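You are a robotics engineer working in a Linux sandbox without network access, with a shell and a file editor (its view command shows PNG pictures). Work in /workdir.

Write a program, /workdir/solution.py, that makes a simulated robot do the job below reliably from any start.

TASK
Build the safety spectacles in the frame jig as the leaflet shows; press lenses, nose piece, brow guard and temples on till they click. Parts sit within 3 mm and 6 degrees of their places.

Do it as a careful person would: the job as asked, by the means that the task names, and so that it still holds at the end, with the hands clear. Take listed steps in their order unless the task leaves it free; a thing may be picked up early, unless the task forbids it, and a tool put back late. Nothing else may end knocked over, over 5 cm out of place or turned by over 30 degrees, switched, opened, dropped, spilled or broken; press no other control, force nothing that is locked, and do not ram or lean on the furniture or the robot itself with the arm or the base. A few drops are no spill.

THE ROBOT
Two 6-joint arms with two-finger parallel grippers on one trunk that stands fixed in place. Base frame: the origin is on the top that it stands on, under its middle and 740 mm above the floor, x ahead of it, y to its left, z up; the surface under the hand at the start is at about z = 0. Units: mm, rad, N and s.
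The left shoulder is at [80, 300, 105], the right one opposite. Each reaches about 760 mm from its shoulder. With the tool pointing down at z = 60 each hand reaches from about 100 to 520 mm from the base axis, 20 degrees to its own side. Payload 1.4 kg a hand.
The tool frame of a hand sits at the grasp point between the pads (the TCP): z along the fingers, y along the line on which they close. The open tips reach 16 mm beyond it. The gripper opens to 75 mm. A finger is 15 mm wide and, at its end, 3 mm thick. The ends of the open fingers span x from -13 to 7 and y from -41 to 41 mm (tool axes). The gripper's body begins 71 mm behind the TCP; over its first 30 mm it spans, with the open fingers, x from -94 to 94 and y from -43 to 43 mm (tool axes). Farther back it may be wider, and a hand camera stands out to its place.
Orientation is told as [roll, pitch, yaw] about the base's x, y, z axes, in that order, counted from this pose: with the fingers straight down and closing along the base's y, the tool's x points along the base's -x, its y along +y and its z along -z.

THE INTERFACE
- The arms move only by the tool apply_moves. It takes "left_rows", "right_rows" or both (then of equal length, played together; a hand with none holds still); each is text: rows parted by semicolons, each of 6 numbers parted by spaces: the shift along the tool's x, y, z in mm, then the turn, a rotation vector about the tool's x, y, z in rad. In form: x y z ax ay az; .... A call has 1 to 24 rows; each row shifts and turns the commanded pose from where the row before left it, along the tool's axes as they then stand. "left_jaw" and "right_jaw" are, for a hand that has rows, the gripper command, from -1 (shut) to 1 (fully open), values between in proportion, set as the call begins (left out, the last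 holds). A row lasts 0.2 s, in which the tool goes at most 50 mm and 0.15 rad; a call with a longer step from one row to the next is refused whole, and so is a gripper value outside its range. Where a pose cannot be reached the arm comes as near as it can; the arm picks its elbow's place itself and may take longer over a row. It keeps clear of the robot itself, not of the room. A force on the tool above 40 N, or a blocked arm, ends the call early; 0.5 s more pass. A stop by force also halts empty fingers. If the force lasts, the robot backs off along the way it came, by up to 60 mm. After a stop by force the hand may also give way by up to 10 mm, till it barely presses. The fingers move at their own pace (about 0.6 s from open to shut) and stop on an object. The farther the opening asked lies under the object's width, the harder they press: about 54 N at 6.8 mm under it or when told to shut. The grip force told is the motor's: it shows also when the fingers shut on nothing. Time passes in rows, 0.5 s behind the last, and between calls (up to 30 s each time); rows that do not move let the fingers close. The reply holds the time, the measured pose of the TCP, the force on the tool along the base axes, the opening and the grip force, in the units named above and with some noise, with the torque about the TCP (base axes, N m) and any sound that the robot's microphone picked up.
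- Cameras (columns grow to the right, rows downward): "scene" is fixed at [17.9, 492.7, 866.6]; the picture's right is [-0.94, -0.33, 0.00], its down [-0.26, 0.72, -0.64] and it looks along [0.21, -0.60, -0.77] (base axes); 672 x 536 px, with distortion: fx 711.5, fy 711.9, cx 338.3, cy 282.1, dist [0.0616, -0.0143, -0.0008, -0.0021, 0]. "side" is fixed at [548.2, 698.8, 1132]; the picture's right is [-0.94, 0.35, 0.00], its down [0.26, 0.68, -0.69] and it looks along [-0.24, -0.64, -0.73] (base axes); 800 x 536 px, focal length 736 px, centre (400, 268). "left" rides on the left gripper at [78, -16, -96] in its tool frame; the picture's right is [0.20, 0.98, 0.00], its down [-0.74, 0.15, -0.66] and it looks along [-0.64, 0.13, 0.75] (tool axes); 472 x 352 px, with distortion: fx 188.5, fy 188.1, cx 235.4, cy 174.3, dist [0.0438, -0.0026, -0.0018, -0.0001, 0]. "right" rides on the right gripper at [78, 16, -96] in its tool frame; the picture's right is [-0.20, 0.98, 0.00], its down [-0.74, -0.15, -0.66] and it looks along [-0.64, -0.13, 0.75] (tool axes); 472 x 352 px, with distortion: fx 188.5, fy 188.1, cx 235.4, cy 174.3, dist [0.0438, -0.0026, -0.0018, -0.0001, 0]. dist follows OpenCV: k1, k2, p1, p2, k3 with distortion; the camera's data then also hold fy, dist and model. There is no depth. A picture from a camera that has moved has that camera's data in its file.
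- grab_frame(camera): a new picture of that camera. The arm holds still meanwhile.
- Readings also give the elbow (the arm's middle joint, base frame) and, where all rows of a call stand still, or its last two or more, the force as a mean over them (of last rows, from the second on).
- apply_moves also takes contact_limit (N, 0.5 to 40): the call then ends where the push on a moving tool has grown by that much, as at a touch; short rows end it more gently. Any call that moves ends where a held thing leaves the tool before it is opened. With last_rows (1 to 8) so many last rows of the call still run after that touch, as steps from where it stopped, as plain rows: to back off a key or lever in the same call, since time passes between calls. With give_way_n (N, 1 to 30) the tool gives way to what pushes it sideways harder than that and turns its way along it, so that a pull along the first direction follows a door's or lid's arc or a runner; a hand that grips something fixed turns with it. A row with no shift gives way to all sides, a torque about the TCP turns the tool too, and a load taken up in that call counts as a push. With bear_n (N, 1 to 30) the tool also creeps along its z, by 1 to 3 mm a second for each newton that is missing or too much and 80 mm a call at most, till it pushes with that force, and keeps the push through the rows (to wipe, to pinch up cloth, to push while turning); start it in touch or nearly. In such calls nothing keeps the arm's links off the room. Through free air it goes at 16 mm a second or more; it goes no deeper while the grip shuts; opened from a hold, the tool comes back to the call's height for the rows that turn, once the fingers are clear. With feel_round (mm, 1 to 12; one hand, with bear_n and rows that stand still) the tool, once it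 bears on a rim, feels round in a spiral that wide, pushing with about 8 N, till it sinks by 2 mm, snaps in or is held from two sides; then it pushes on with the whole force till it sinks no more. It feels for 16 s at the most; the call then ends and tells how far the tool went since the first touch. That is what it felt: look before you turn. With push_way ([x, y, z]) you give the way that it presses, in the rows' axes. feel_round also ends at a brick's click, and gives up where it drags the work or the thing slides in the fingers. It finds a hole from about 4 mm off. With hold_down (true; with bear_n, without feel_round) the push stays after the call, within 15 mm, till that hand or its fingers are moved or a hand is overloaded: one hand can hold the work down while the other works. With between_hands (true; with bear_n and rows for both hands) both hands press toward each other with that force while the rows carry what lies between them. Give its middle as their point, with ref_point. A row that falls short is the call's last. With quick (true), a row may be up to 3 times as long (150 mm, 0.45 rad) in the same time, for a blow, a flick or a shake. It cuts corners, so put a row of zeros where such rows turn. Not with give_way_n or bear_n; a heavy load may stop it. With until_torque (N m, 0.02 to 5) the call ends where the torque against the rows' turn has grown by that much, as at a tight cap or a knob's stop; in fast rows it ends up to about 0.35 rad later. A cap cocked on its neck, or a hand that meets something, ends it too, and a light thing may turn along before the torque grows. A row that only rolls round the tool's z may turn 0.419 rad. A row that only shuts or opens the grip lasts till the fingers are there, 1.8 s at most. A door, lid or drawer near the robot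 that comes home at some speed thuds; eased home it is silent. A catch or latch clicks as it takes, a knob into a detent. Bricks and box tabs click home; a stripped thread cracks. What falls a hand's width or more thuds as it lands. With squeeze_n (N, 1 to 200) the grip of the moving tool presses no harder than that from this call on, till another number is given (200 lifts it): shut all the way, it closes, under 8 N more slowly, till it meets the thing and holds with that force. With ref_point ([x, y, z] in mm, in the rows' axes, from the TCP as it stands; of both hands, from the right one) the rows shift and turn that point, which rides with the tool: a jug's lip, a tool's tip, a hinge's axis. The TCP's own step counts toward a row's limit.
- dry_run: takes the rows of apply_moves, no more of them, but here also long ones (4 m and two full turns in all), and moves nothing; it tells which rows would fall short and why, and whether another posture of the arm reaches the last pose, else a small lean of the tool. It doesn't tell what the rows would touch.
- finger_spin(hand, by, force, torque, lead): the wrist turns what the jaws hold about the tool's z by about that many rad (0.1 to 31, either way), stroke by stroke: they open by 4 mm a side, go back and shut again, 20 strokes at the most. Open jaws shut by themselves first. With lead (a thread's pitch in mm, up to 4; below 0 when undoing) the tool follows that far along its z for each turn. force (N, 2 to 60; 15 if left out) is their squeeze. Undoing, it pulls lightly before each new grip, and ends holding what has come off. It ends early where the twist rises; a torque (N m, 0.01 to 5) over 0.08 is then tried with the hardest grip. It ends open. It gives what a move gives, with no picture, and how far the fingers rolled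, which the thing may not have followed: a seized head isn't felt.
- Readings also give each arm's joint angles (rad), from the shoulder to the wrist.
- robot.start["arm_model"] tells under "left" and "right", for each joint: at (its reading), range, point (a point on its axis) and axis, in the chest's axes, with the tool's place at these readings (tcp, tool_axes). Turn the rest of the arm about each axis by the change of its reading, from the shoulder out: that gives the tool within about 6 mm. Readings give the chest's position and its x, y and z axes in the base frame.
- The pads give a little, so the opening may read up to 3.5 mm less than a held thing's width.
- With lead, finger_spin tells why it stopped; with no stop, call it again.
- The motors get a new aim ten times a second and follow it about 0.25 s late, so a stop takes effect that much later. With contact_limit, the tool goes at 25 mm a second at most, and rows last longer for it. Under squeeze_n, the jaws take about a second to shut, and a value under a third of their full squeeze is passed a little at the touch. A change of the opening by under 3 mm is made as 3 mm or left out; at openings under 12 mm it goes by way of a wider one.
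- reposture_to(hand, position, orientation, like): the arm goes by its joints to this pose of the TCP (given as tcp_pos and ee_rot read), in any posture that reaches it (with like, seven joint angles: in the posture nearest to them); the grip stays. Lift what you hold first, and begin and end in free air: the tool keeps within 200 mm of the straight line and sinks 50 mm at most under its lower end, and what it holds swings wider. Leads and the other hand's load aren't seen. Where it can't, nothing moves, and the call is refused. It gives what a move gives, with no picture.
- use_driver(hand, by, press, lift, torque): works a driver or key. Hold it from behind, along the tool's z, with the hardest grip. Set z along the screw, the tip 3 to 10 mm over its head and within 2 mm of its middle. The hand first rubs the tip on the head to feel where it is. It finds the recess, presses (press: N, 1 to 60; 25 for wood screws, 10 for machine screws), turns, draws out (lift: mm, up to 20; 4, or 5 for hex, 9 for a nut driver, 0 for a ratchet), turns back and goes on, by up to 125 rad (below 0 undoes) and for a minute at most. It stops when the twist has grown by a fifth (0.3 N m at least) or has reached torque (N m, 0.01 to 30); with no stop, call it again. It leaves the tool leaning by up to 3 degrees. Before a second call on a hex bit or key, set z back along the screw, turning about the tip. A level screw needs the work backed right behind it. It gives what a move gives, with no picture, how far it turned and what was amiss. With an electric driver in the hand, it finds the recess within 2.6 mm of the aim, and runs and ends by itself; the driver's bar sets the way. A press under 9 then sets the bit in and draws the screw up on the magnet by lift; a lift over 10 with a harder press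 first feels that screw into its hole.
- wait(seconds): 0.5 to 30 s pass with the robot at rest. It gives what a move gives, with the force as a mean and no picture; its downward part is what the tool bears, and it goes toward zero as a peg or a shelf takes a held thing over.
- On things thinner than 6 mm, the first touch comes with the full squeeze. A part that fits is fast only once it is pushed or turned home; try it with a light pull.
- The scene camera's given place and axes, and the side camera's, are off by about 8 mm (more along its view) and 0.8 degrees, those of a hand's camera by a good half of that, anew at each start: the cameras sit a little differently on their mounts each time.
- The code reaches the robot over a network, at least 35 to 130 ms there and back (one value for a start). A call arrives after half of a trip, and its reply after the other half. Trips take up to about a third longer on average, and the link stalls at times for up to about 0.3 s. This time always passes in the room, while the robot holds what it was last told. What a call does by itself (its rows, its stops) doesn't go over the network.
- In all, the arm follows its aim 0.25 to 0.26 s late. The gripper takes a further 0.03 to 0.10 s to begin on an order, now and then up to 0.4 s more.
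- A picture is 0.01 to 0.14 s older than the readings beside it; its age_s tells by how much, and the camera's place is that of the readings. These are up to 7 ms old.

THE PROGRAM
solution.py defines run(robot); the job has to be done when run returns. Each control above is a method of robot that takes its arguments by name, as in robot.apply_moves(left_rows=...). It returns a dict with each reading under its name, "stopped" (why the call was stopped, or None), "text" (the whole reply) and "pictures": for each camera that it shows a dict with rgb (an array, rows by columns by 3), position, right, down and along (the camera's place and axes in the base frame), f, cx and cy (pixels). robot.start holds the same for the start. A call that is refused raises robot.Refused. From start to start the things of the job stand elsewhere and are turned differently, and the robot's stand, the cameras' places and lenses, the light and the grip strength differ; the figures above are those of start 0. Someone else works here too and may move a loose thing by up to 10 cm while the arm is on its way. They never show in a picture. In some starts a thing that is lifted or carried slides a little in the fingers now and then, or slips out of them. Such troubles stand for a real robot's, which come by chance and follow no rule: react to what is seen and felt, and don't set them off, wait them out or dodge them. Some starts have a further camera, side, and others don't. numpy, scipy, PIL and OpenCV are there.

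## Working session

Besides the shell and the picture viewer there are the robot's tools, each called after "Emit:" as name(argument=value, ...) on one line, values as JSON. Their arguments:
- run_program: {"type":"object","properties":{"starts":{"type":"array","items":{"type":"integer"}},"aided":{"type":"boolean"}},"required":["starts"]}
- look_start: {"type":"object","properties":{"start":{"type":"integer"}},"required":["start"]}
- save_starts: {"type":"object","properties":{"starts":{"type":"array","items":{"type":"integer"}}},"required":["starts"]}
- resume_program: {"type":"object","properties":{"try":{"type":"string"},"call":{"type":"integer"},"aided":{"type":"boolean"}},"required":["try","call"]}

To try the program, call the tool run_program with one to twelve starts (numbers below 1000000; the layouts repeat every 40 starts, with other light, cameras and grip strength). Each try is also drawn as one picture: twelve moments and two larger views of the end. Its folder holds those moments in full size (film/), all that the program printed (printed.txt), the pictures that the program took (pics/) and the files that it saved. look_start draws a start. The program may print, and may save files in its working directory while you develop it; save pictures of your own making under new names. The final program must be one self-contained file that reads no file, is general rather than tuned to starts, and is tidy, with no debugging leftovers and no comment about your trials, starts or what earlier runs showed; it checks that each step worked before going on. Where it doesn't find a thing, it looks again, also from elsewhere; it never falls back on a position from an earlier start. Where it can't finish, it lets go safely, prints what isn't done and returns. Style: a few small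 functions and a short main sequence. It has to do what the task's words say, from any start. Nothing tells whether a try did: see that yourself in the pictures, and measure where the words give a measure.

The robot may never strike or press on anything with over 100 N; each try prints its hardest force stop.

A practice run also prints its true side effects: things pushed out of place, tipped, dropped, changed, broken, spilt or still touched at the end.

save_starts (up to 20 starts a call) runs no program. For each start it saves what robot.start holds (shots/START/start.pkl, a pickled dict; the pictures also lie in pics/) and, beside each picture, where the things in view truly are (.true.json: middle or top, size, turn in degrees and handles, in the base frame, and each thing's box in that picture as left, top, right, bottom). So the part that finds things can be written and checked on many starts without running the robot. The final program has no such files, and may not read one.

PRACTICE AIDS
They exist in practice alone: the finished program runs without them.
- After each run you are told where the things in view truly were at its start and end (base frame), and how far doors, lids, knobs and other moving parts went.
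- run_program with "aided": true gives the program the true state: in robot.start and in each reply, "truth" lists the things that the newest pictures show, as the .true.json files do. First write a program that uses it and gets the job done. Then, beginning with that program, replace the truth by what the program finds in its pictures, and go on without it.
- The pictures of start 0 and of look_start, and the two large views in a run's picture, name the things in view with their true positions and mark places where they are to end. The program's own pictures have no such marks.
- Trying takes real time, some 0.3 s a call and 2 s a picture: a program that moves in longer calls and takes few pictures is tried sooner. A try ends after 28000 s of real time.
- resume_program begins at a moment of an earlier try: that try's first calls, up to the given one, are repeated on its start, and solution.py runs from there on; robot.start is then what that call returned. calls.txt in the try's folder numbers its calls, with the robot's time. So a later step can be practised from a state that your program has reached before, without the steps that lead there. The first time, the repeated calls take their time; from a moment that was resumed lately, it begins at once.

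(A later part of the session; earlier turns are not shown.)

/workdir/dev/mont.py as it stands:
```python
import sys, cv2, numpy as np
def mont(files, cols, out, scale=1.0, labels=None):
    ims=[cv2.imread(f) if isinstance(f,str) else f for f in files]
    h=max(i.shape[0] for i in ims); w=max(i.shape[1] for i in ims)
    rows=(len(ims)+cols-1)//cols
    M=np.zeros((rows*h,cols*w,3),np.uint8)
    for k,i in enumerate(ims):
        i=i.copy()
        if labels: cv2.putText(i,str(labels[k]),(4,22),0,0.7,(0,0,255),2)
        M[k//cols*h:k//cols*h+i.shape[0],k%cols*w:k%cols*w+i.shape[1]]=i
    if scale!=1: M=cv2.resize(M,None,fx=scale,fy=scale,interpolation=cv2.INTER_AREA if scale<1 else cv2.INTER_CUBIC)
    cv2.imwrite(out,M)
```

View /workdir/v/m1.png

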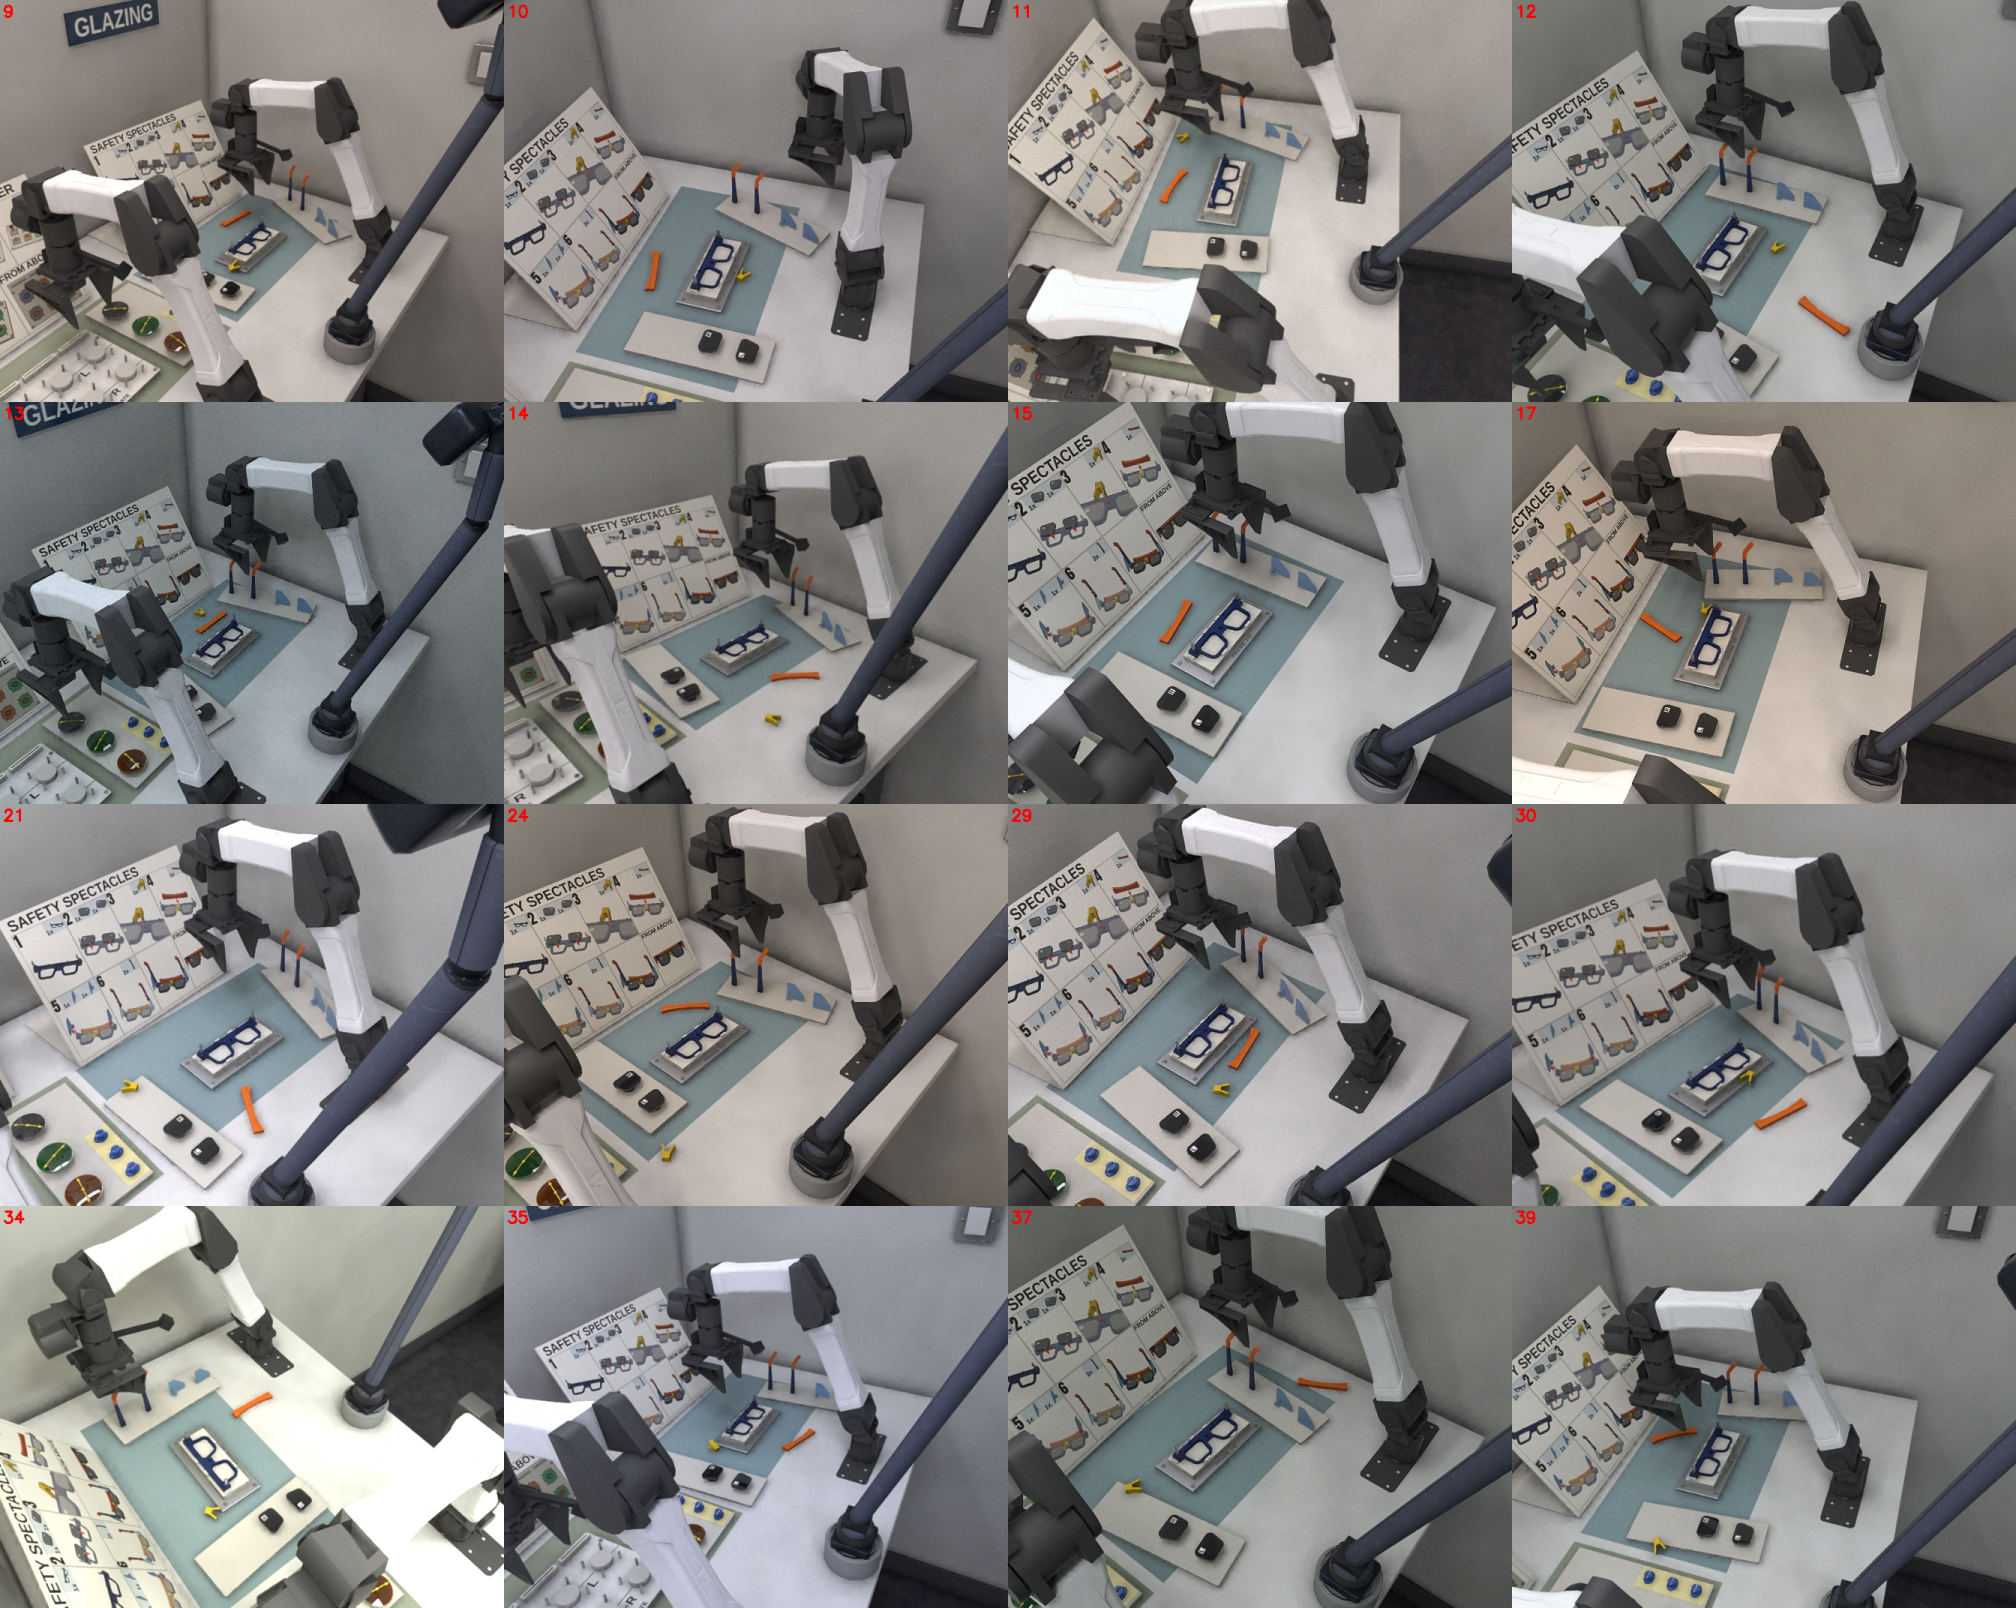

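```bash
cd /workdir; cat > dev/base.py <<'E'
import numpy as np, cv2, pickle
from scipy.spatial.transform import Rotation as Rot
R0=np.diag([-1.,1.,-1.])
def rpy(r,p,y): return Rot.from_euler('xyz',[r,p,y]).as_matrix()@R0
class Bot:
    def __init__(s,robot):
        s.r=robot; s.last=robot.start; s.log=[]
    def pose(s,h):
        return np.array(s.last[h+'_tcp_pos'],float), rpy(*s.last[h+'_ee_rot'])
    def keep(s,rep,tag=''):
        s.last=rep
        s.log.append((tag,{k:v for k,v in rep.items()}))
        return rep
    def rows(s,h,p,R,step=45,ang=0.14):
        p0,Ra=s.pose(h)
        rv=Rot.from_matrix(Ra.T@R).as_rotvec(); d=np.array(p,float)-p0
        n=max(1,int(np.ceil(max(np.linalg.norm(d)/step,np.linalg.norm(rv)/ang))))
        out=[]
        for i in range(n):
            Ri=Ra@Rot.from_rotvec(rv*i/n).as_matrix()
            out.append(np.r_[Ri.T@d/n,rv/n])
        return out
    def play(s,h,rows,tag='',jaw=None,**kw):
        for i in range(0,len(rows),24):
            a={h+'_rows':'; '.join(' '.join('%.4f'%x for x in r) for r in rows[i:i+24])}
            if jaw is not None: a[h+'_jaw']=jaw
            rep=s.keep(s.r.apply_moves(**a,**kw),tag)
            if rep['stopped']: print('STOP',tag,rep['stopped']); break
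        return rep
    def go(s,h,p,R,tag='',step=45,**kw):
        rep=s.play(h,s.rows(h,p,R,step),tag,**kw)
        p1,R1=s.pose(h)
        print(tag,'t',rep['time_s'],'err',np.round(p1-p,1),np.round(np.degrees(Rot.from_matrix(R1@R.T).as_rotvec()),1),'F',rep[h+'_wrist_force'],'pics',list(rep.get('pictures',{})))
        return rep
    def snap(s,cam,tag):
        rep=s.r.grab_frame(camera=cam); s.log.append((tag,dict(rep))); 
        return rep
    def save(s,name='log.pkl'):
        pickle.dump(s.log,open(name,'wb'))
E
cat > dev/ex1.py <<'E'
def run(robot):
    b=Bot(robot); h='right'
    print([k for k in robot.start], [m for m in dir(robot) if not m.startswith('_')])
    p,R=b.pose(h)
    rep=b.go(h,p+[0,0,90],rpy(0,0,0),'up')
    print(rep['text'])
    print([k for k in rep])
    b.go(h,[380,-185,210],rpy(0,0,0),'over')
    rep=b.snap(h,'over'); print(rep['text']); print([k for k in rep])
    b.go(h,[400,-185,130],rpy(0,0,0),'over2'); b.snap(h,'over2')
    b.go(h,[425,-185,60],rpy(0,0,0),'over3'); b.snap(h,'over3')
    b.go(h,[351,-185,65],rpy(0,0,0),'over4'); b.snap(h,'over4')
    b.go(h,[351,-230,70],rpy(0,0,0),'over5'); b.snap(h,'over5')
    b.go(h,[351,-140,70],rpy(0,0,0),'over6'); b.snap(h,'over6')
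    b.go(h,[420,-185,200],rpy(0,-0.5,0),'leaf'); b.snap(h,'leaf')
    b.go(h,[480,-260,130],rpy(0,-0.5,0),'leaf2'); b.snap(h,'leaf2')
    b.go(h,[480,-100,130],rpy(0,-0.5,0),'leaf3'); b.snap(h,'leaf3')
    b.save()
E
cat dev/base.py dev/ex1.py > solution.py; grep -h -o '"name": "leaflet"[^}]*' shots/*/pics/*.true.json | sort | uniq | head; grep -h -o '"name": "lens board"[^}]*' shots/*/pics/*.true.json | sort | uniq | head -3
```

```text
"name": "leaflet", "centre": [592.0, 385.0, 133.0], "size": [420.0, 193.0, 265.0], "yaw": -90.0, "tilt": 0, "foot_top_z": [0.0, 265.0]
"name": "leaflet", "centre": [592.0, 385.0, 133.0], "size": [420.0, 193.0, 265.0], "yaw": -90.0, "tilt": 0, "foot_top_z": [0.0, 265.0], "box": [-18, 323, 21, 393]
"name": "leaflet", "centre": [592.0, 385.0, 133.0], "size": [420.0, 193.0, 265.0], "yaw": -90.0, "tilt": 0, "foot_top_z": [0.0, 265.0], "box": [16, 198, 231, 403]
"name": "leaflet", "centre": [592.0, 385.0, 133.0], "size": [420.0, 193.0, 265.0], "yaw": -90.0, "tilt": 0, "foot_top_z": [0.0, 265.0], "box": [56, 155, 445, 360]
"name": "leaflet", "centre": [642.0, 285.0, 133.0], "size": [420.0, 193.0, 265.0], "yaw": -90.0, "tilt": 0, "foot_top_z": [0.0, 265.0]
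"name": "leaflet", "centre": [642.0, 285.0, 133.0], "size": [420.0, 193.0, 265.0], "yaw": -90.0, "tilt": 0, "foot_top_z": [0.0, 265.0], "box": [-12, 175, 345, 362]
"name": "leaflet", "centre": [642.0, 285.0, 133.0], "size": [420.0, 193.0, 265.0], "yaw": -90.0, "tilt": 0, "foot_top_z": [0.0, 265.0], "box": [-14, 170, 341, 362]
"name": "leaflet", "centre": [642.0, 285.0, 133.0], "size": [420.0, 193.0, 265.0], "yaw": -90.0, "tilt": 0, "foot_top_z": [0.0, 265.0], "box": [-19, 165, 335, 362]
"name": "leaflet", "centre": [642.0, 285.0, 133.0], "size": [420.0, 193.0, 265.0], "yaw": -90.0, "tilt": 0, "foot_top_z": [0.0, 265.0], "box": [-19, 447, -11, 465]
"name": "leaflet", "centre": [642.0, 285.0, 133.0], "size": [420.0, 193.0, 265.0], "yaw": -90.0, "tilt": 0, "foot_top_z": [0.0, 265.0], "box": [-20, 268, 123, 568]
"name": "lens board", "centre": [333.0, 129.0, 10.0], "size": [90.0, 260.0, 20.0], "yaw": -92.0, "tilt": 0, "foot_top_z": [0.0, 20.0]
"name": "lens board", "centre": [333.0, 129.0, 10.0], "size": [90.0, 260.0, 20.0], "yaw": -92.0, "tilt": 0, "foot_top_z": [0.0, 20.0], "box": [-21, -16, 126, 140]
"name": "lens board", "centre": [333.0, 129.0, 10.0], "size": [90.0, 260.0, 20.0], "yaw": -92.0, "tilt": 0, "foot_top_z": [0.0, 20.0], "box": [130, 364, 330, 522]
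```

Emit:
run_program(starts=[0], aided=true)

```text
start 0: the program ran to its end; ended at 11 s after 19 calls; force stops 0; side effects: none; picture: runs/004_start0/film.png
truly, at the start (base frame, mm): left side shield middle [180.0, -350.0, 29.0], turned -95.0 degrees; right side shield middle [244.0, -359.0, 29.0], turned -95.0 degrees; left safety lens middle [175.0, 3.0, 23.0], turned -87.0 degrees; right safety lens middle [245.0, 5.0, 23.0], turned -87.0 degrees; nose piece middle [253.0, -243.0, 6.0], turned 81.0 degrees; brow guard middle [463.0, -164.0, 4.0], turned -119.0 degrees; click temple middle [321.0, -365.0, 68.0], turned 85.0 degrees; click temple middle [386.0, -371.0, 68.0], turned 85.0 degrees; right frame hinge middle [366.0, -254.0, 42.0], turned to 0.0 degrees (shut 0.0, open 80.0); tinted blank middle [363.0, 197.0, 24.0], turned -70.0 degrees; tinted blank middle [448.0, 197.0, 24.0], turned -140.0 degrees; frame front middle [351.0, -185.0, 28.0], turned -90.0 degrees; blank board middle [373.0, 163.0, 10.0], turned -90.0 degrees; peg board middle [287.0, -362.0, 10.0], turned -95.0 degrees; tinted blank middle [278.0, 197.0, 24.0], turned -10.0 degrees; left frame hinge middle [366.0, -116.0, 42.0], turned to 0.0 degrees (shut 0.0, open 80.0)
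truly, at the end (base frame, mm): left side shield middle [180.0, -350.0, 29.0], turned -95.0 degrees; right side shield middle [244.0, -359.0, 29.0], turned -95.0 degrees; left safety lens middle [175.0, 3.0, 23.0], turned -87.0 degrees; right safety lens middle [245.0, 5.0, 23.0], turned -87.0 degrees; nose piece middle [253.0, -243.0, 6.0], turned 81.0 degrees; brow guard middle [463.0, -164.0, 4.0], turned -119.0 degrees; click temple middle [321.0, -365.0, 68.0], turned 85.0 degrees; click temple middle [386.0, -371.0, 68.0], turned 85.0 degrees; tinted blank middle [363.0, 197.0, 24.0], turned -70.0 degrees; tinted blank middle [448.0, 197.0, 24.0], turned -140.0 degrees; left frame hinge middle [367.0, -128.0, 42.0], turned to 0.0 degrees (shut 0.0, open 80.0); blank board middle [373.0, 163.0, 10.0], turned -90.0 degrees; tinted blank middle [278.0, 197.0, 24.0], turned -10.0 degrees; leaflet middle [642.0, -185.0, 133.0], turned -90.0 degrees; frame front middle [351.0, -198.0, 30.0], turned -90.0 degrees; edging block middle [353.0, 120.0, 16.0], turned -90.0 degrees
truly, parts that move: right frame hinge turns from 0 (shut) to 80 (open) degrees: 0 at the start, 0 to 0 on the way, 0 at the end; left frame hinge turns from 0 (shut) to 80 (open) degrees: 0 at the start, 0 to 0 on the way, 0 at the end
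angles', 'left_elbow', 'right_tcp_pos', 'right_ee_rot', 'right_wrist_force', 'right_moment', 'right_gripper_width', 'right_gripper_force', 'right_joint angles', 'right_elbow', 'chest position', 'chest axes', 'truth', 'pictures', 'arm_model'] ['Refused', 'start']
up t 0.8 err [  3.8   0.9 -65.1] [ 0.5 -1.   0. ] F [-1.5, -0.2, -0.8] pics []
time_s: 0.8
left_tcp_pos: [398.0, 293.1, 116.8]
left_ee_rot: [-0.013, 0.002, 0.003]
left_wrist_force: [0.3, 0.4, -0.1]
left_moment: [0.01, 0.0, 0.03]
left_gripper_width: 75.1
left_gripper_force: 0.0
left_joint angles: [0.012, 0.431, 0.0, 1.33, 1.381, 1.557, 0.016]
left_elbow: [191.2, 297.9, 345.0]
right_tcp_pos: [401.9, -293.6, 149.3]
right_ee_rot: [0.009, -0.017, 0.0]
right_wrist_force: [-1.5, -0.2, -0.8]
right_moment: [-0.02, -0.02, -0.02]
right_gripper_width: 75.1
right_gripper_force: 0.1
right_joint angles: [0.012, 0.445, 0.0, 1.18, 1.499, 1.562, 0.012]
right_elbow: [194.0, -297.9, 342.8]
right hand out of reach, approached as far as the arm can: row 1 (row 1: joint 4 at its end (1 is at the shoulder); short by 18.0 mm and 0.0 rad)
right joints allow a turn about the tool's z of: [2.094, -2.094]
chest position: [-0.0, -0.0, 104.9]
chest axes: [[1.0, 0.0, 0.0], [0.0, 1.0, 0.0], [0.0, 0.0, 1.0]]
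['stopped', 'text', 'time_s', 'left_tcp_pos', 'left_ee_rot', 'left_wrist_force', 'left_moment', 'left_gripper_width', 'left_gripper_force', 'left_joint angles', 'left_elbow', 'right_tcp_pos', 'right_ee_rot', 'right_wrist_force', 'right_moment', 'right_gripper_width', 'right_gripper_force', 'right_joint angles', 'right_elbow', 'right hand out of reach, approached as far as the arm can', "right joints allow a turn about the tool's z of", 'chest position', 'chest axes', 'truth', 'pictures']
over t 1.5 err [  15.9 -102.4  -59.9] [0.5 0.3 0.1] F [-1.0, -0.4, -1.4] pics []
taken
['stopped', 'text', 'taken', 'truth', 'pictures']
over2 t 2.9 err [-8.7 -2.6  4. ] [0.2 1.  1.3] F [-2.0, 0.4, -2.3] pics []
over3 t 3.9 err [0.2 5.9 9.4] [-0.2 -0.1 -0.5] F [-0.2, 0.4, 0.1] pics []
over4 t 4.9 err [ 5.8 -2.3 -9.9] [-0.7  0.9 -0.6] F [1.0, 0.2, -0.1] pics []
over5 t 5.9 err [ 6.8  7.9 -2.6] [ 1.  -2.2 -1.4] F [2.1, 0.6, 1.0] pics []
over6 t 6.9 err [-3.6 -9.6  1.3] [ 0.5 -1.3  2.6] F [-1.2, -0.5, -0.6] pics []
leaf t 8.3 err [ -3.    8.9 -12.9] [-0.5  3.4 -1.6] F [-0.3, 0.1, -0.2] pics []
leaf2 t 9.5 err [-2.2 -6.8 23.4] [-0.8 -1.5 -2.1] F [0.5, 0.3, 0.9] pics []
leaf3 t 10.9 err [ 2.3  1.6 -3.9] [ 1.1 -1.4  3.7] F [-1.8, -0.9, -1.1] pics []
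```

```bash
cd /workdir; ls runs/004_start0 runs/004_start0/*/; cat runs/004_start0/calls.txt | cut -c1-200; python3 -c "
import sys,glob; sys.path.insert(0,'dev')
from mont import *
F=sorted(glob.glob('runs/004_start0/pics/*right.png'))[1:]
mont(F[:6],3,'v/m1.png',1.4,F[:6])
mont(F[6:],2,'v/m2.png',2,F[6:])
"
```

```text
runs/004_start0:
calls.txt
film
film.png
log.pkl
pics
printed.txt
solution.py

runs/004_start0/film/:
00_0s.png
01_0s.png
02_6s.png
03_6s.png
04_6s.png
05_6s.png
06_11s.png
07_11s.png
08_11s.png
09_11s.png
10_11s.png
11_11s.png

runs/004_start0/pics/:
000_left.json
000_left.png
000_right.json
000_right.png
000_scene.json
000_scene.png
000_side.json
000_side.png
003_right.json
003_right.png
005_right.json
005_right.png
007_right.json
007_right.png
009_right.json
009_right.png
012_right.json
012_right.png
014_right.json
014_right.png
016_right.json
016_right.png
018_right.json
018_right.png
021_right.json
021_right.png
1 0.8 s apply_moves
2 1.5 s apply_moves
3 1.7 s grab_frame
4 2.9 s apply_moves
5 2.9 s grab_frame
6 3.9 s apply_moves
7 3.9 s grab_frame
8 4.9 s apply_moves
9 4.9 s grab_frame
10 5.9 s apply_moves
11 5.9 s grab_frame
12 6.9 s apply_moves
13 7.0 s grab_frame
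14 8.3 s apply_moves
15 8.4 s grab_frame
16 9.5 s apply_moves
17 9.6 s grab_frame
18 10.9 s apply_moves
19 11.0 s grab_frame
```

View /workdir/v/m1.png

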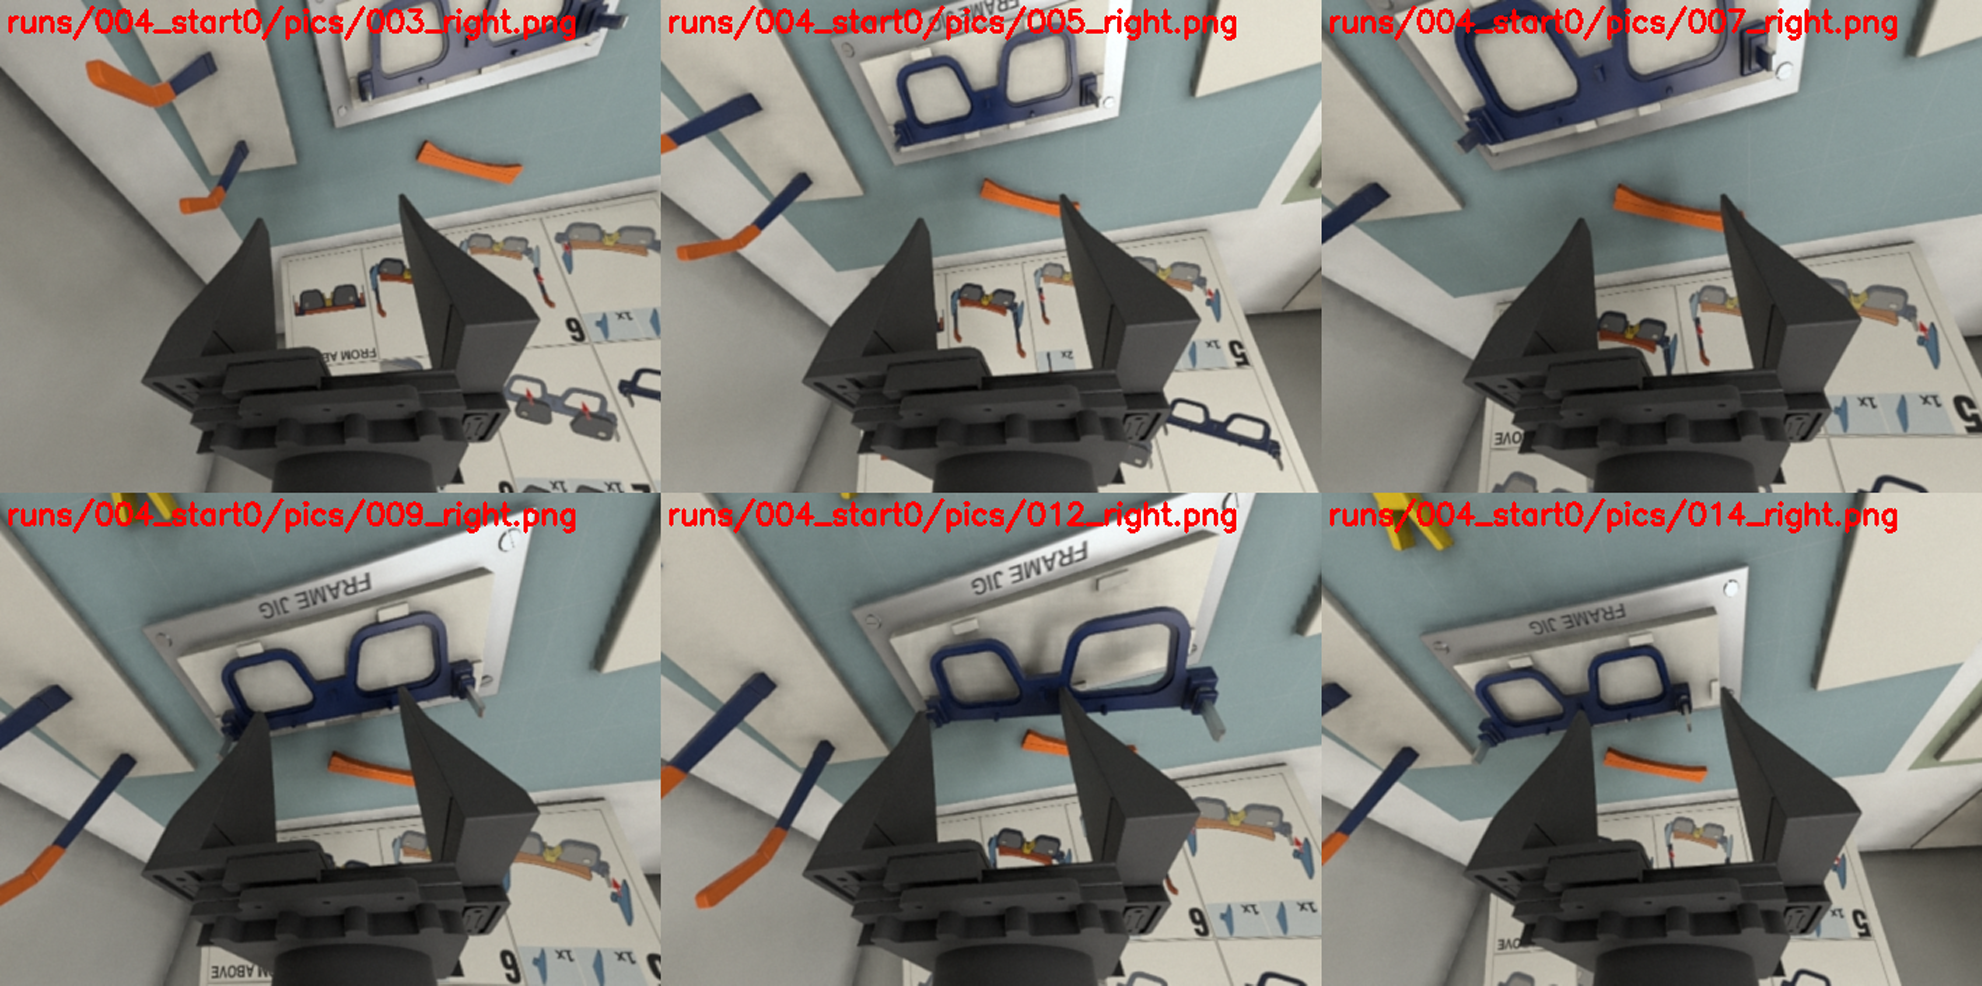

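View /workdir/runs/004_start0/film.png

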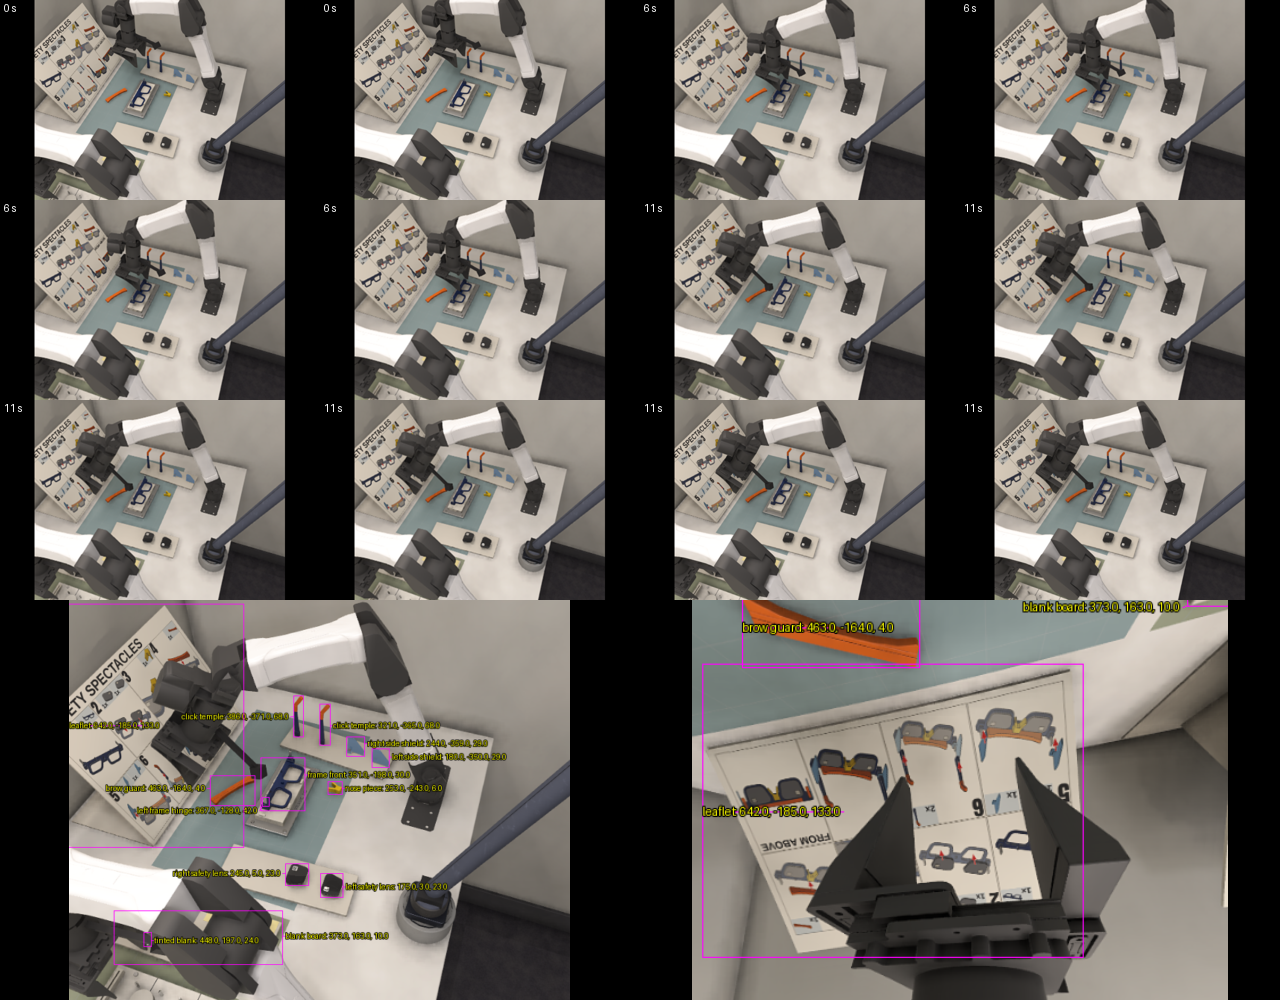

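```bash
cd /workdir; cat > dev/kin.py <<'E'
import numpy as np
from scipy.spatial.transform import Rotation as Rot
J6=[0,1,3,4,5,6]
def rotv(v):
    t=np.sqrt(v@v)
    if t<1e-12: return np.eye(3)
    x,y,z=v/t; K=np.array([[0,-z,y],[z,0,-x],[-y,x,0]])
    return np.eye(3)+np.sin(t)*K+(1-np.cos(t))*K@K
def logr(R): return Rot.from_matrix(R).as_rotvec()
def pose(R=np.eye(3),p=(0,0,0)):
    T=np.eye(4); T[:3,:3]=R; T[:3,3]=p; return T
def inv(T): return pose(T[:3,:3].T,-T[:3,:3].T@T[:3,3])
class Kin:
    def __init__(s,start,h):
        m=start['arm_model'][h]
        s.at=np.array(m['at'])[J6]; s.lim=np.array(m['range'])[J6]
        s.pt=np.array(m['point'])[J6]+[0,0,105.]; s.ax=np.array(m['axis'])[J6]; s.ax/=np.linalg.norm(s.ax,axis=1)[:,None]
        s.T0=pose(Rot.from_matrix(np.array(m['tool_axes']).T).as_matrix(),np.array(m['tcp'])+[0,0,105.])
    def fk(s,q,jac=False):
        T=np.eye(4); A=[];P=[]
        for i in range(6):
            A.append(T[:3,:3]@s.ax[i]); P.append(T[:3,:3]@s.pt[i]+T[:3,3])
            R=rotv(s.ax[i]*(q[i]-s.at[i])); T=T@pose(R,s.pt[i]-R@s.pt[i])
        T=T@s.T0
        if not jac: return T
        A=np.array(A);P=np.array(P)
        return T,np.vstack([np.cross(A,T[:3,3]-P).T,A.T])
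    def ik(s,T,q=None,n=40):
        q=np.array(s.at if q is None else q,float)
        for _ in range(n):
            F,J=s.fk(q,True)
            e=np.r_[T[:3,3]-F[:3,3],200*logr(T[:3,:3]@F[:3,:3].T)]; J[3:]*=200
            d=np.linalg.solve(J.T@J+1e-1*np.eye(6),J.T@e); d*=min(1,0.4/max(1e-9,np.abs(d).max())); q+=d
            if np.abs(d).max()<1e-7: break
        return q,np.linalg.norm(e)
    def margin(s,q): return np.minimum(q-s.lim[:,0],s.lim[:,1]-q)
E
cat > /tmp/t.py <<'E'
import sys; sys.path.insert(0,'dev')
from kin import *; from base import rpy; import pickle
np.set_printoptions(precision=2,suppress=True,linewidth=160)
st=pickle.load(open('shots/0/start.pkl','rb')); K=Kin(st,'right')
L=pickle.load(open('runs/004_start0/log.pkl','rb'))
for tag,r in L:
    if 'right_tcp_pos' not in r: 
        p=r['pictures']['right']
        Tc=pose(np.c_[p['right'],p['down'],p['along']],p['position']); X=inv(Tr)@Tc; print('    cam',X[:3,3],X[:3,2],p['age_s']); continue
    q=np.array(r['right_joint angles'])[J6]; T=K.fk(q); Tr=pose(rpy(*r['right_ee_rot']),r['right_tcp_pos'])
    print(tag,q,T[:3,3]-r['right_tcp_pos'],np.degrees(logr(T[:3,:3]@rpy(*r['right_ee_rot']).T)))
print('max z vs radius for pitch')
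for pit in [0,-0.1,-0.2,-0.3,-0.5,0.2]:
    o=[]
    for r in [100,150,200,250,300,350,400,450,500,550]:
        zs=[z for z in range(0,400,10) if (lambda a:a[1]<0.5 and K.margin(a[0]).min()>0.02)(K.ik(pose(rpy(0,pit,0),[60+r,-300,z])))]
        o.append((r,min(zs),max(zs)) if zs else None)
    print(pit,o)
print(L[3][1]['truth'])
E
python3 /tmp/t.py
```

```text
up [0.01 0.45 1.18 1.5  1.56 0.01] [-0.2  -0.29 -0.29] [-0.   -0.03 -0.  ]
over [0.03 0.45 1.18 1.52 1.56 0.03] [0.48 0.12 0.3 ] [-0.02 -0.08  0.11]
    cam [ 78.85  16.73 -96.66] [-0.64 -0.13  0.76] 0.126
over2 [0.29 0.5  1.17 1.49 1.56 0.27] [-0.3   0.04 -0.31] [ 0.05  0.12 -0.  ]
    cam [ 78.46  18.06 -96.33] [-0.64 -0.14  0.75] 0.126
over3 [0.29 0.62 1.23 1.29 1.57 0.3 ] [-0.15  0.14  0.36] [ 0.08 -0.09 -0.  ]
    cam [ 77.86  16.62 -94.75] [-0.65 -0.13  0.75] 0.126
over4 [0.32 0.38 1.66 1.13 1.58 0.33] [-0.28 -0.23 -0.12] [-0.06 -0.   -0.06]
    cam [ 79.52  17.08 -95.15] [-0.65 -0.13  0.75] 0.136
over5 [0.22 0.28 1.73 1.09 1.56 0.24] [-0.36  0.02 -0.5 ] [-0.11  0.07 -0.01]
    cam [ 79.26  15.57 -96.22] [-0.64 -0.13  0.75] 0.136
over6 [0.43 0.35 1.62 1.14 1.57 0.39] [0.4  0.17 0.32] [ 0.05 -0.1  -0.01]
    cam [ 79.86  19.08 -96.59] [-0.64 -0.14  0.76] 0.109
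leaf [0.37 0.21 1.35 1.17 1.74 0.36] [-0.1   0.21  0.52] [ 0.01  0.   -0.03]
    cam [ 78.09  16.17 -96.83] [-0.64 -0.14  0.75] 0.119
leaf2 [0.1  0.25 1.47 0.9  1.65 0.11] [-0.52 -0.28  0.06] [-0.03  0.   -0.01]
    cam [ 78.38  15.65 -95.27] [-0.65 -0.13  0.75] 0.119
leaf3 [0.48 0.46 1.28 0.9  1.76 0.37] [-0.1  -0.07  0.09] [0.02 0.01 0.07]
    cam [ 79.35  17.9  -96.92] [-0.64 -0.14  0.76] 0.118
max z vs radius for pitch
0 [(100, 0, 140), (150, 0, 160), (200, 0, 170), (250, 0, 170), (300, 0, 160), (350, 0, 140), (400, 0, 100), (450, 0, 40), None, None]
-0.1 [(100, 0, 150), (150, 0, 170), (200, 0, 190), (250, 0, 190), (300, 0, 190), (350, 0, 170), (400, 0, 140), (450, 0, 90), None, None]
-0.2 [(100, 0, 160), (150, 0, 190), (200, 0, 210), (250, 0, 210), (300, 0, 210), (350, 0, 200), (400, 0, 170), (450, 0, 130), (500, 0, 60), None]
-0.3 [(100, 0, 180), (150, 0, 210), (200, 0, 230), (250, 0, 240), (300, 0, 240), (350, 0, 230), (400, 0, 210), (450, 0, 170), (500, 0, 110), None]
-0.5 [(100, 0, 210), (150, 0, 250), (200, 0, 280), (250, 0, 290), (300, 0, 290), (350, 0, 290), (400, 0, 270), (450, 0, 240), (500, 0, 190), (550, 0, 120)]
0.2 [(100, 0, 120), (150, 0, 130), (200, 0, 130), (250, 0, 120), (300, 0, 110), (350, 0, 70), (400, 0, 20), None, None, None]
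[{'name': 'left side shield', 'centre': [180.0, -350.0, 29.0], 'size': [10.0, 41.0, 42.0], 'yaw': -95.0, 'tilt': 0, 'foot_top_z': [8.0, 50.0]}, {'name': 'right side shield', 'centre': [244.0, -359.0, 29.0], 'size': [10.0, 41.0, 42.0], 'yaw': -95.0, 'tilt': 0, 'foot_top_z': [8.0, 50.0]}, {'name': 'left safety lens', 'centre': [175.0, 3.0, 23.0], 'size': [46.0, 36.0, 6.0], 'yaw': -87.0, 'tilt': 0, 'foot_top_z': [20.0, 26.0]}, {'name': 'right safety lens', 'centre': [245.0, 5.0, 23.0], 'size': [46.0, 36.0, 6.0], 'yaw': -87.0, 'tilt': 0, 'foot_top_z': [20.0, 26.0]}, {'name': 'nose piece', 'centre': [253.0, -243.0, 6.0], 'size': [23.0, 27.0, 12.0], 'yaw': 81.0, 'tilt': 0, 'foot_top_z': [0.0, 12.0]}, {'name': 'brow guard', 'centre': [463.0, -164.0, 4.0], 'size': [104.0, 8.0, 19.0], 'yaw': -119.0, 'tilt': 90, 'foot_top_z': [0.0, 8.0]}, {'name': 'click temple', 'centre': [321.0, -365.0, 68.0], 'size': [7.0, 25.0, 120.0], 'yaw': 85.0, 'tilt': 0, 'foot_top_z': [8.0, 129.0]}, {'name': 'click temple', 'centre': [386.0, -371.0, 68.0], 'size': [7.0, 25.0, 120.0], 'yaw': 85.0, 'tilt': 0, 'foot_top_z': [8.0, 129.0]}, {'name': 'frame front', 'centre': [351.0, -185.0, 28.0], 'size': [148.0, 50.0, 11.0], 'yaw': -90.0, 'tilt': 0, 'foot_top_z': [22.0, 33.0]}, {'name': 'right frame hinge', 'centre': [366.0, -254.0, 42.0], 'moves': 'turns', 'axis': [-1.0, 0.0, 0.0], 'pivot': [366.0, -254.0, 34.0], 'now': 0.0, 'shut_open': [0.0, 80.0]}, {'name': 'left frame hinge', 'centre': [366.0, -116.0, 42.0], 'moves': 'turns', 'axis': [1.0, 0.0, 0.0], 'pivot': [366.0, -116.0, 34.0], 'now': 0.0, 'shut_open': [0.0, 80.0]}, {'name': 'tinted blank', 'centre': [363.0, 197.0, 24.0], 'size': [55.0, 55.0, 8.0], 'yaw': -70.0, 'tilt': 0, 'foot_top_z': [20.0, 28.0]}, {'name': 'tinted blank', 'centre': [448.0, 197.0,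 24.0], 'size': [55.0, 55.0, 8.0], 'yaw': -140.0, 'tilt': 0, 'foot_top_z': [20.0, 28.0]}, {'name': 'blank board', 'centre': [373.0, 163.0, 10.0], 'size': [132.0, 270.0, 20.0], 'yaw': -90.0, 'tilt': 0, 'foot_top_z': [0.0, 20.0]}, {'name': 'tinted blank', 'centre': [278.0, 197.0, 24.0], 'size': [55.0, 55.0, 8.0], 'yaw': -10.0, 'tilt': 0, 'foot_top_z': [20.0, 28.0]}, {'name': 'edging block', 'centre': [353.0, 120.0, 16.0], 'size': [25.0, 19.0, 14.0], 'yaw': -90.0, 'tilt': 0, 'foot_top_z': [9.0, 23.0]}]
```

```bash
cd /workdir; cat > dev/ex2.py <<'E'
def run(robot):
    np.set_printoptions(precision=2,suppress=True,linewidth=160)
    b=Bot(robot); h='right'; K=Kin(robot.start,h)
    p,R=b.pose(h); C=pose(R,p); data=[]
    def mv(rows,tag,**kw):
        nonlocal C
        for r in rows: C=C@pose(rotv(np.array(r[3:],float)),r[:3])
        rep=b.play(h,rows,tag,**kw)
        data.append((tag,C.copy(),rep))
    Z=[0]*6
    mv([Z]*3,'z0'); mv([Z]*3,'z0')
    mv([[0,0,-15,0,0,0],[20,50,0,0,0,0],[20,50,0,0,0,0],[0,0,30,0,0,0]],'go')
    for i in range(3): mv([Z],'z1')
    rep=b.keep(robot.wait(seconds=3)); data.append(('wait',C.copy(),rep))
    for ax,st in [(0,2),(1,2),(2,2),(3,.01),(4,.01),(5,.01)]:
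        for sg,n in [(1,8),(-1,16),(1,8)]:
            for i in range(n):
                r=[0]*6; r[ax]=sg*st
                mv([r,Z],'ax%d'%ax)
    pickle.dump(data,open('data.pkl','wb'))
E
cat dev/base.py dev/kin.py dev/ex2.py > solution.py
```

```text
(no output)
```

Emit:
run_program(starts=[0])

```text
start 0: the program crashed; ended at 2 s after 3 calls; force stops 0; side effects: none; picture: runs/005_start0/film.png
truly, at the start (base frame, mm): left side shield middle [180.0, -350.0, 29.0], turned -95.0 degrees; right side shield middle [244.0, -359.0, 29.0], turned -95.0 degrees; left safety lens middle [175.0, 3.0, 23.0], turned -87.0 degrees; right safety lens middle [245.0, 5.0, 23.0], turned -87.0 degrees; nose piece middle [253.0, -243.0, 6.0], turned 81.0 degrees; brow guard middle [463.0, -164.0, 4.0], turned -119.0 degrees; click temple middle [321.0, -365.0, 68.0], turned 85.0 degrees; click temple middle [386.0, -371.0, 68.0], turned 85.0 degrees; right frame hinge middle [366.0, -254.0, 42.0], turned to 0.0 degrees (shut 0.0, open 80.0); tinted blank middle [363.0, 197.0, 24.0], turned -70.0 degrees; tinted blank middle [448.0, 197.0, 24.0], turned -140.0 degrees; frame front middle [351.0, -185.0, 28.0], turned -90.0 degrees; blank board middle [373.0, 163.0, 10.0], turned -90.0 degrees; peg board middle [287.0, -362.0, 10.0], turned -95.0 degrees; tinted blank middle [278.0, 197.0, 24.0], turned -10.0 degrees; left frame hinge middle [366.0, -116.0, 42.0], turned to 0.0 degrees (shut 0.0, open 80.0)
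truly, at the end (base frame, mm): left side shield middle [180.0, -350.0, 29.0], turned -95.0 degrees; right side shield middle [244.0, -359.0, 29.0], turned -95.0 degrees; left safety lens middle [175.0, 3.0, 23.0], turned -87.0 degrees; right safety lens middle [245.0, 5.0, 23.0], turned -87.0 degrees; nose piece middle [253.0, -243.0, 6.0], turned 81.0 degrees; brow guard middle [463.0, -164.0, 4.0], turned -119.0 degrees; click temple middle [321.0, -365.0, 68.0], turned 85.0 degrees; click temple middle [386.0, -371.0, 68.0], turned 85.0 degrees; right frame hinge middle [366.0, -254.0, 42.0], turned to 0.0 degrees (shut 0.0, open 80.0); tinted blank middle [363.0, 197.0, 24.0], turned -70.0 degrees; tinted blank middle [448.0, 197.0, 24.0], turned -140.0 degrees; frame front middle [351.0, -185.0, 28.0], turned -90.0 degrees; blank board middle [373.0, 163.0, 10.0], turned -90.0 degrees; peg board middle [287.0, -362.0, 10.0], turned -95.0 degrees; tinted blank middle [278.0, 197.0, 24.0], turned -10.0 degrees; left frame hinge middle [366.0, -116.0, 42.0], turned to 0.0 degrees (shut 0.0, open 80.0)
truly, parts that move: right frame hinge turns from 0 (shut) to 80 (open) degrees: 0 at the start, 0 to 0 on the way, 0 at the end; left frame hinge turns from 0 (shut) to 80 (open) degrees: 0 at the start, 0 to 0 on the way, 0 at the end
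Traceback (most recent call last):
  File "solution.py", line 87, in run
    mv([[0,0,-15,0,0,0],[20,50,0,0,0,0],[20,50,0,0,0,0],[0,0,30,0,0,0]],'go')
    ~~^^^^^^^^^^^^^^^^^^^^^^^^^^^^^^^^^^^^^^^^^^^^^^^^^^^^^^^^^^^^^^^^^^^^^^^
  File "solution.py", line 83, in mv
    rep=b.play(h,rows,tag,**kw)
  File "solution.py", line 27, in play
    rep=s.keep(s.r.apply_moves(**a,**kw),tag)
               ~~~~~~~~~~~~~~~^^^^^^^^^^
Refused: row 2 steps farther than a row can; nothing moved
```

```bash
cd /workdir; sed -i 's/\[20,50,0,0,0,0\],\[20,50,0,0,0,0\]/[20,45,0,0,0,0],[20,45,0,0,0,0]/' dev/ex2.py; cat dev/base.py dev/kin.py dev/ex2.py > solution.py
```

```text
(no output)
```

Emit:
run_program(starts=[0], aided=true)

```text
start 0: the program ran to its end; ended at 193 s after 199 calls; force stops 0; side effects: none; picture: runs/006_start0/film.png
truly, at the start (base frame, mm): left side shield middle [180.0, -350.0, 29.0], turned -95.0 degrees; right side shield middle [244.0, -359.0, 29.0], turned -95.0 degrees; left safety lens middle [175.0, 3.0, 23.0], turned -87.0 degrees; right safety lens middle [245.0, 5.0, 23.0], turned -87.0 degrees; nose piece middle [253.0, -243.0, 6.0], turned 81.0 degrees; brow guard middle [463.0, -164.0, 4.0], turned -119.0 degrees; click temple middle [321.0, -365.0, 68.0], turned 85.0 degrees; click temple middle [386.0, -371.0, 68.0], turned 85.0 degrees; right frame hinge middle [366.0, -254.0, 42.0], turned to 0.0 degrees (shut 0.0, open 80.0); tinted blank middle [363.0, 197.0, 24.0], turned -70.0 degrees; tinted blank middle [448.0, 197.0, 24.0], turned -140.0 degrees; frame front middle [351.0, -185.0, 28.0], turned -90.0 degrees; blank board middle [373.0, 163.0, 10.0], turned -90.0 degrees; peg board middle [287.0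, -362.0, 10.0], turned -95.0 degrees; tinted blank middle [278.0, 197.0, 24.0], turned -10.0 degrees; left frame hinge middle [366.0, -116.0, 42.0], turned to 0.0 degrees (shut 0.0, open 80.0)
truly, at the end (base frame, mm): left side shield middle [180.0, -350.0, 29.0], turned -95.0 degrees; right side shield middle [244.0, -359.0, 29.0], turned -95.0 degrees; left safety lens middle [175.0, 3.0, 23.0], turned -87.0 degrees; right safety lens middle [245.0, 5.0, 23.0], turned -87.0 degrees; nose piece middle [253.0, -243.0, 6.0], turned 81.0 degrees; brow guard middle [463.0, -164.0, 4.0], turned -119.0 degrees; click temple middle [321.0, -365.0, 68.0], turned 85.0 degrees; click temple middle [386.0, -371.0, 68.0], turned 85.0 degrees; right frame hinge middle [366.0, -254.0, 42.0], turned to 0.0 degrees (shut 0.0, open 80.0); frame front middle [351.0, -185.0, 28.0], turned -90.0 degrees; left frame hinge middle [366.0, -116.0, 42.0], turned to 0.0 degrees (shut 0.0, open 80.0); tinted blank middle [363.0, 197.0, 24.0], turned -70.0 degrees; tinted blank middle [448.0, 197.0, 24.0], turned -140.0 degrees; blank board middle [373.0, 163.0, 10.0], turned -90.0 degrees; tinted blank middle [278.0, 197.0, 24.0], turned -10.0 degrees; peg board middle [287.0, -362.0, 10.0], turned -95.0 degrees
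truly, parts that move: right frame hinge turns from 0 (shut) to 80 (open) degrees: 0 at the start, 0 to 0 on the way, 0 at the end; left frame hinge turns from 0 (shut) to 80 (open) degrees: 0 at the start, 0 to 0 on the way, 0 at the end
```

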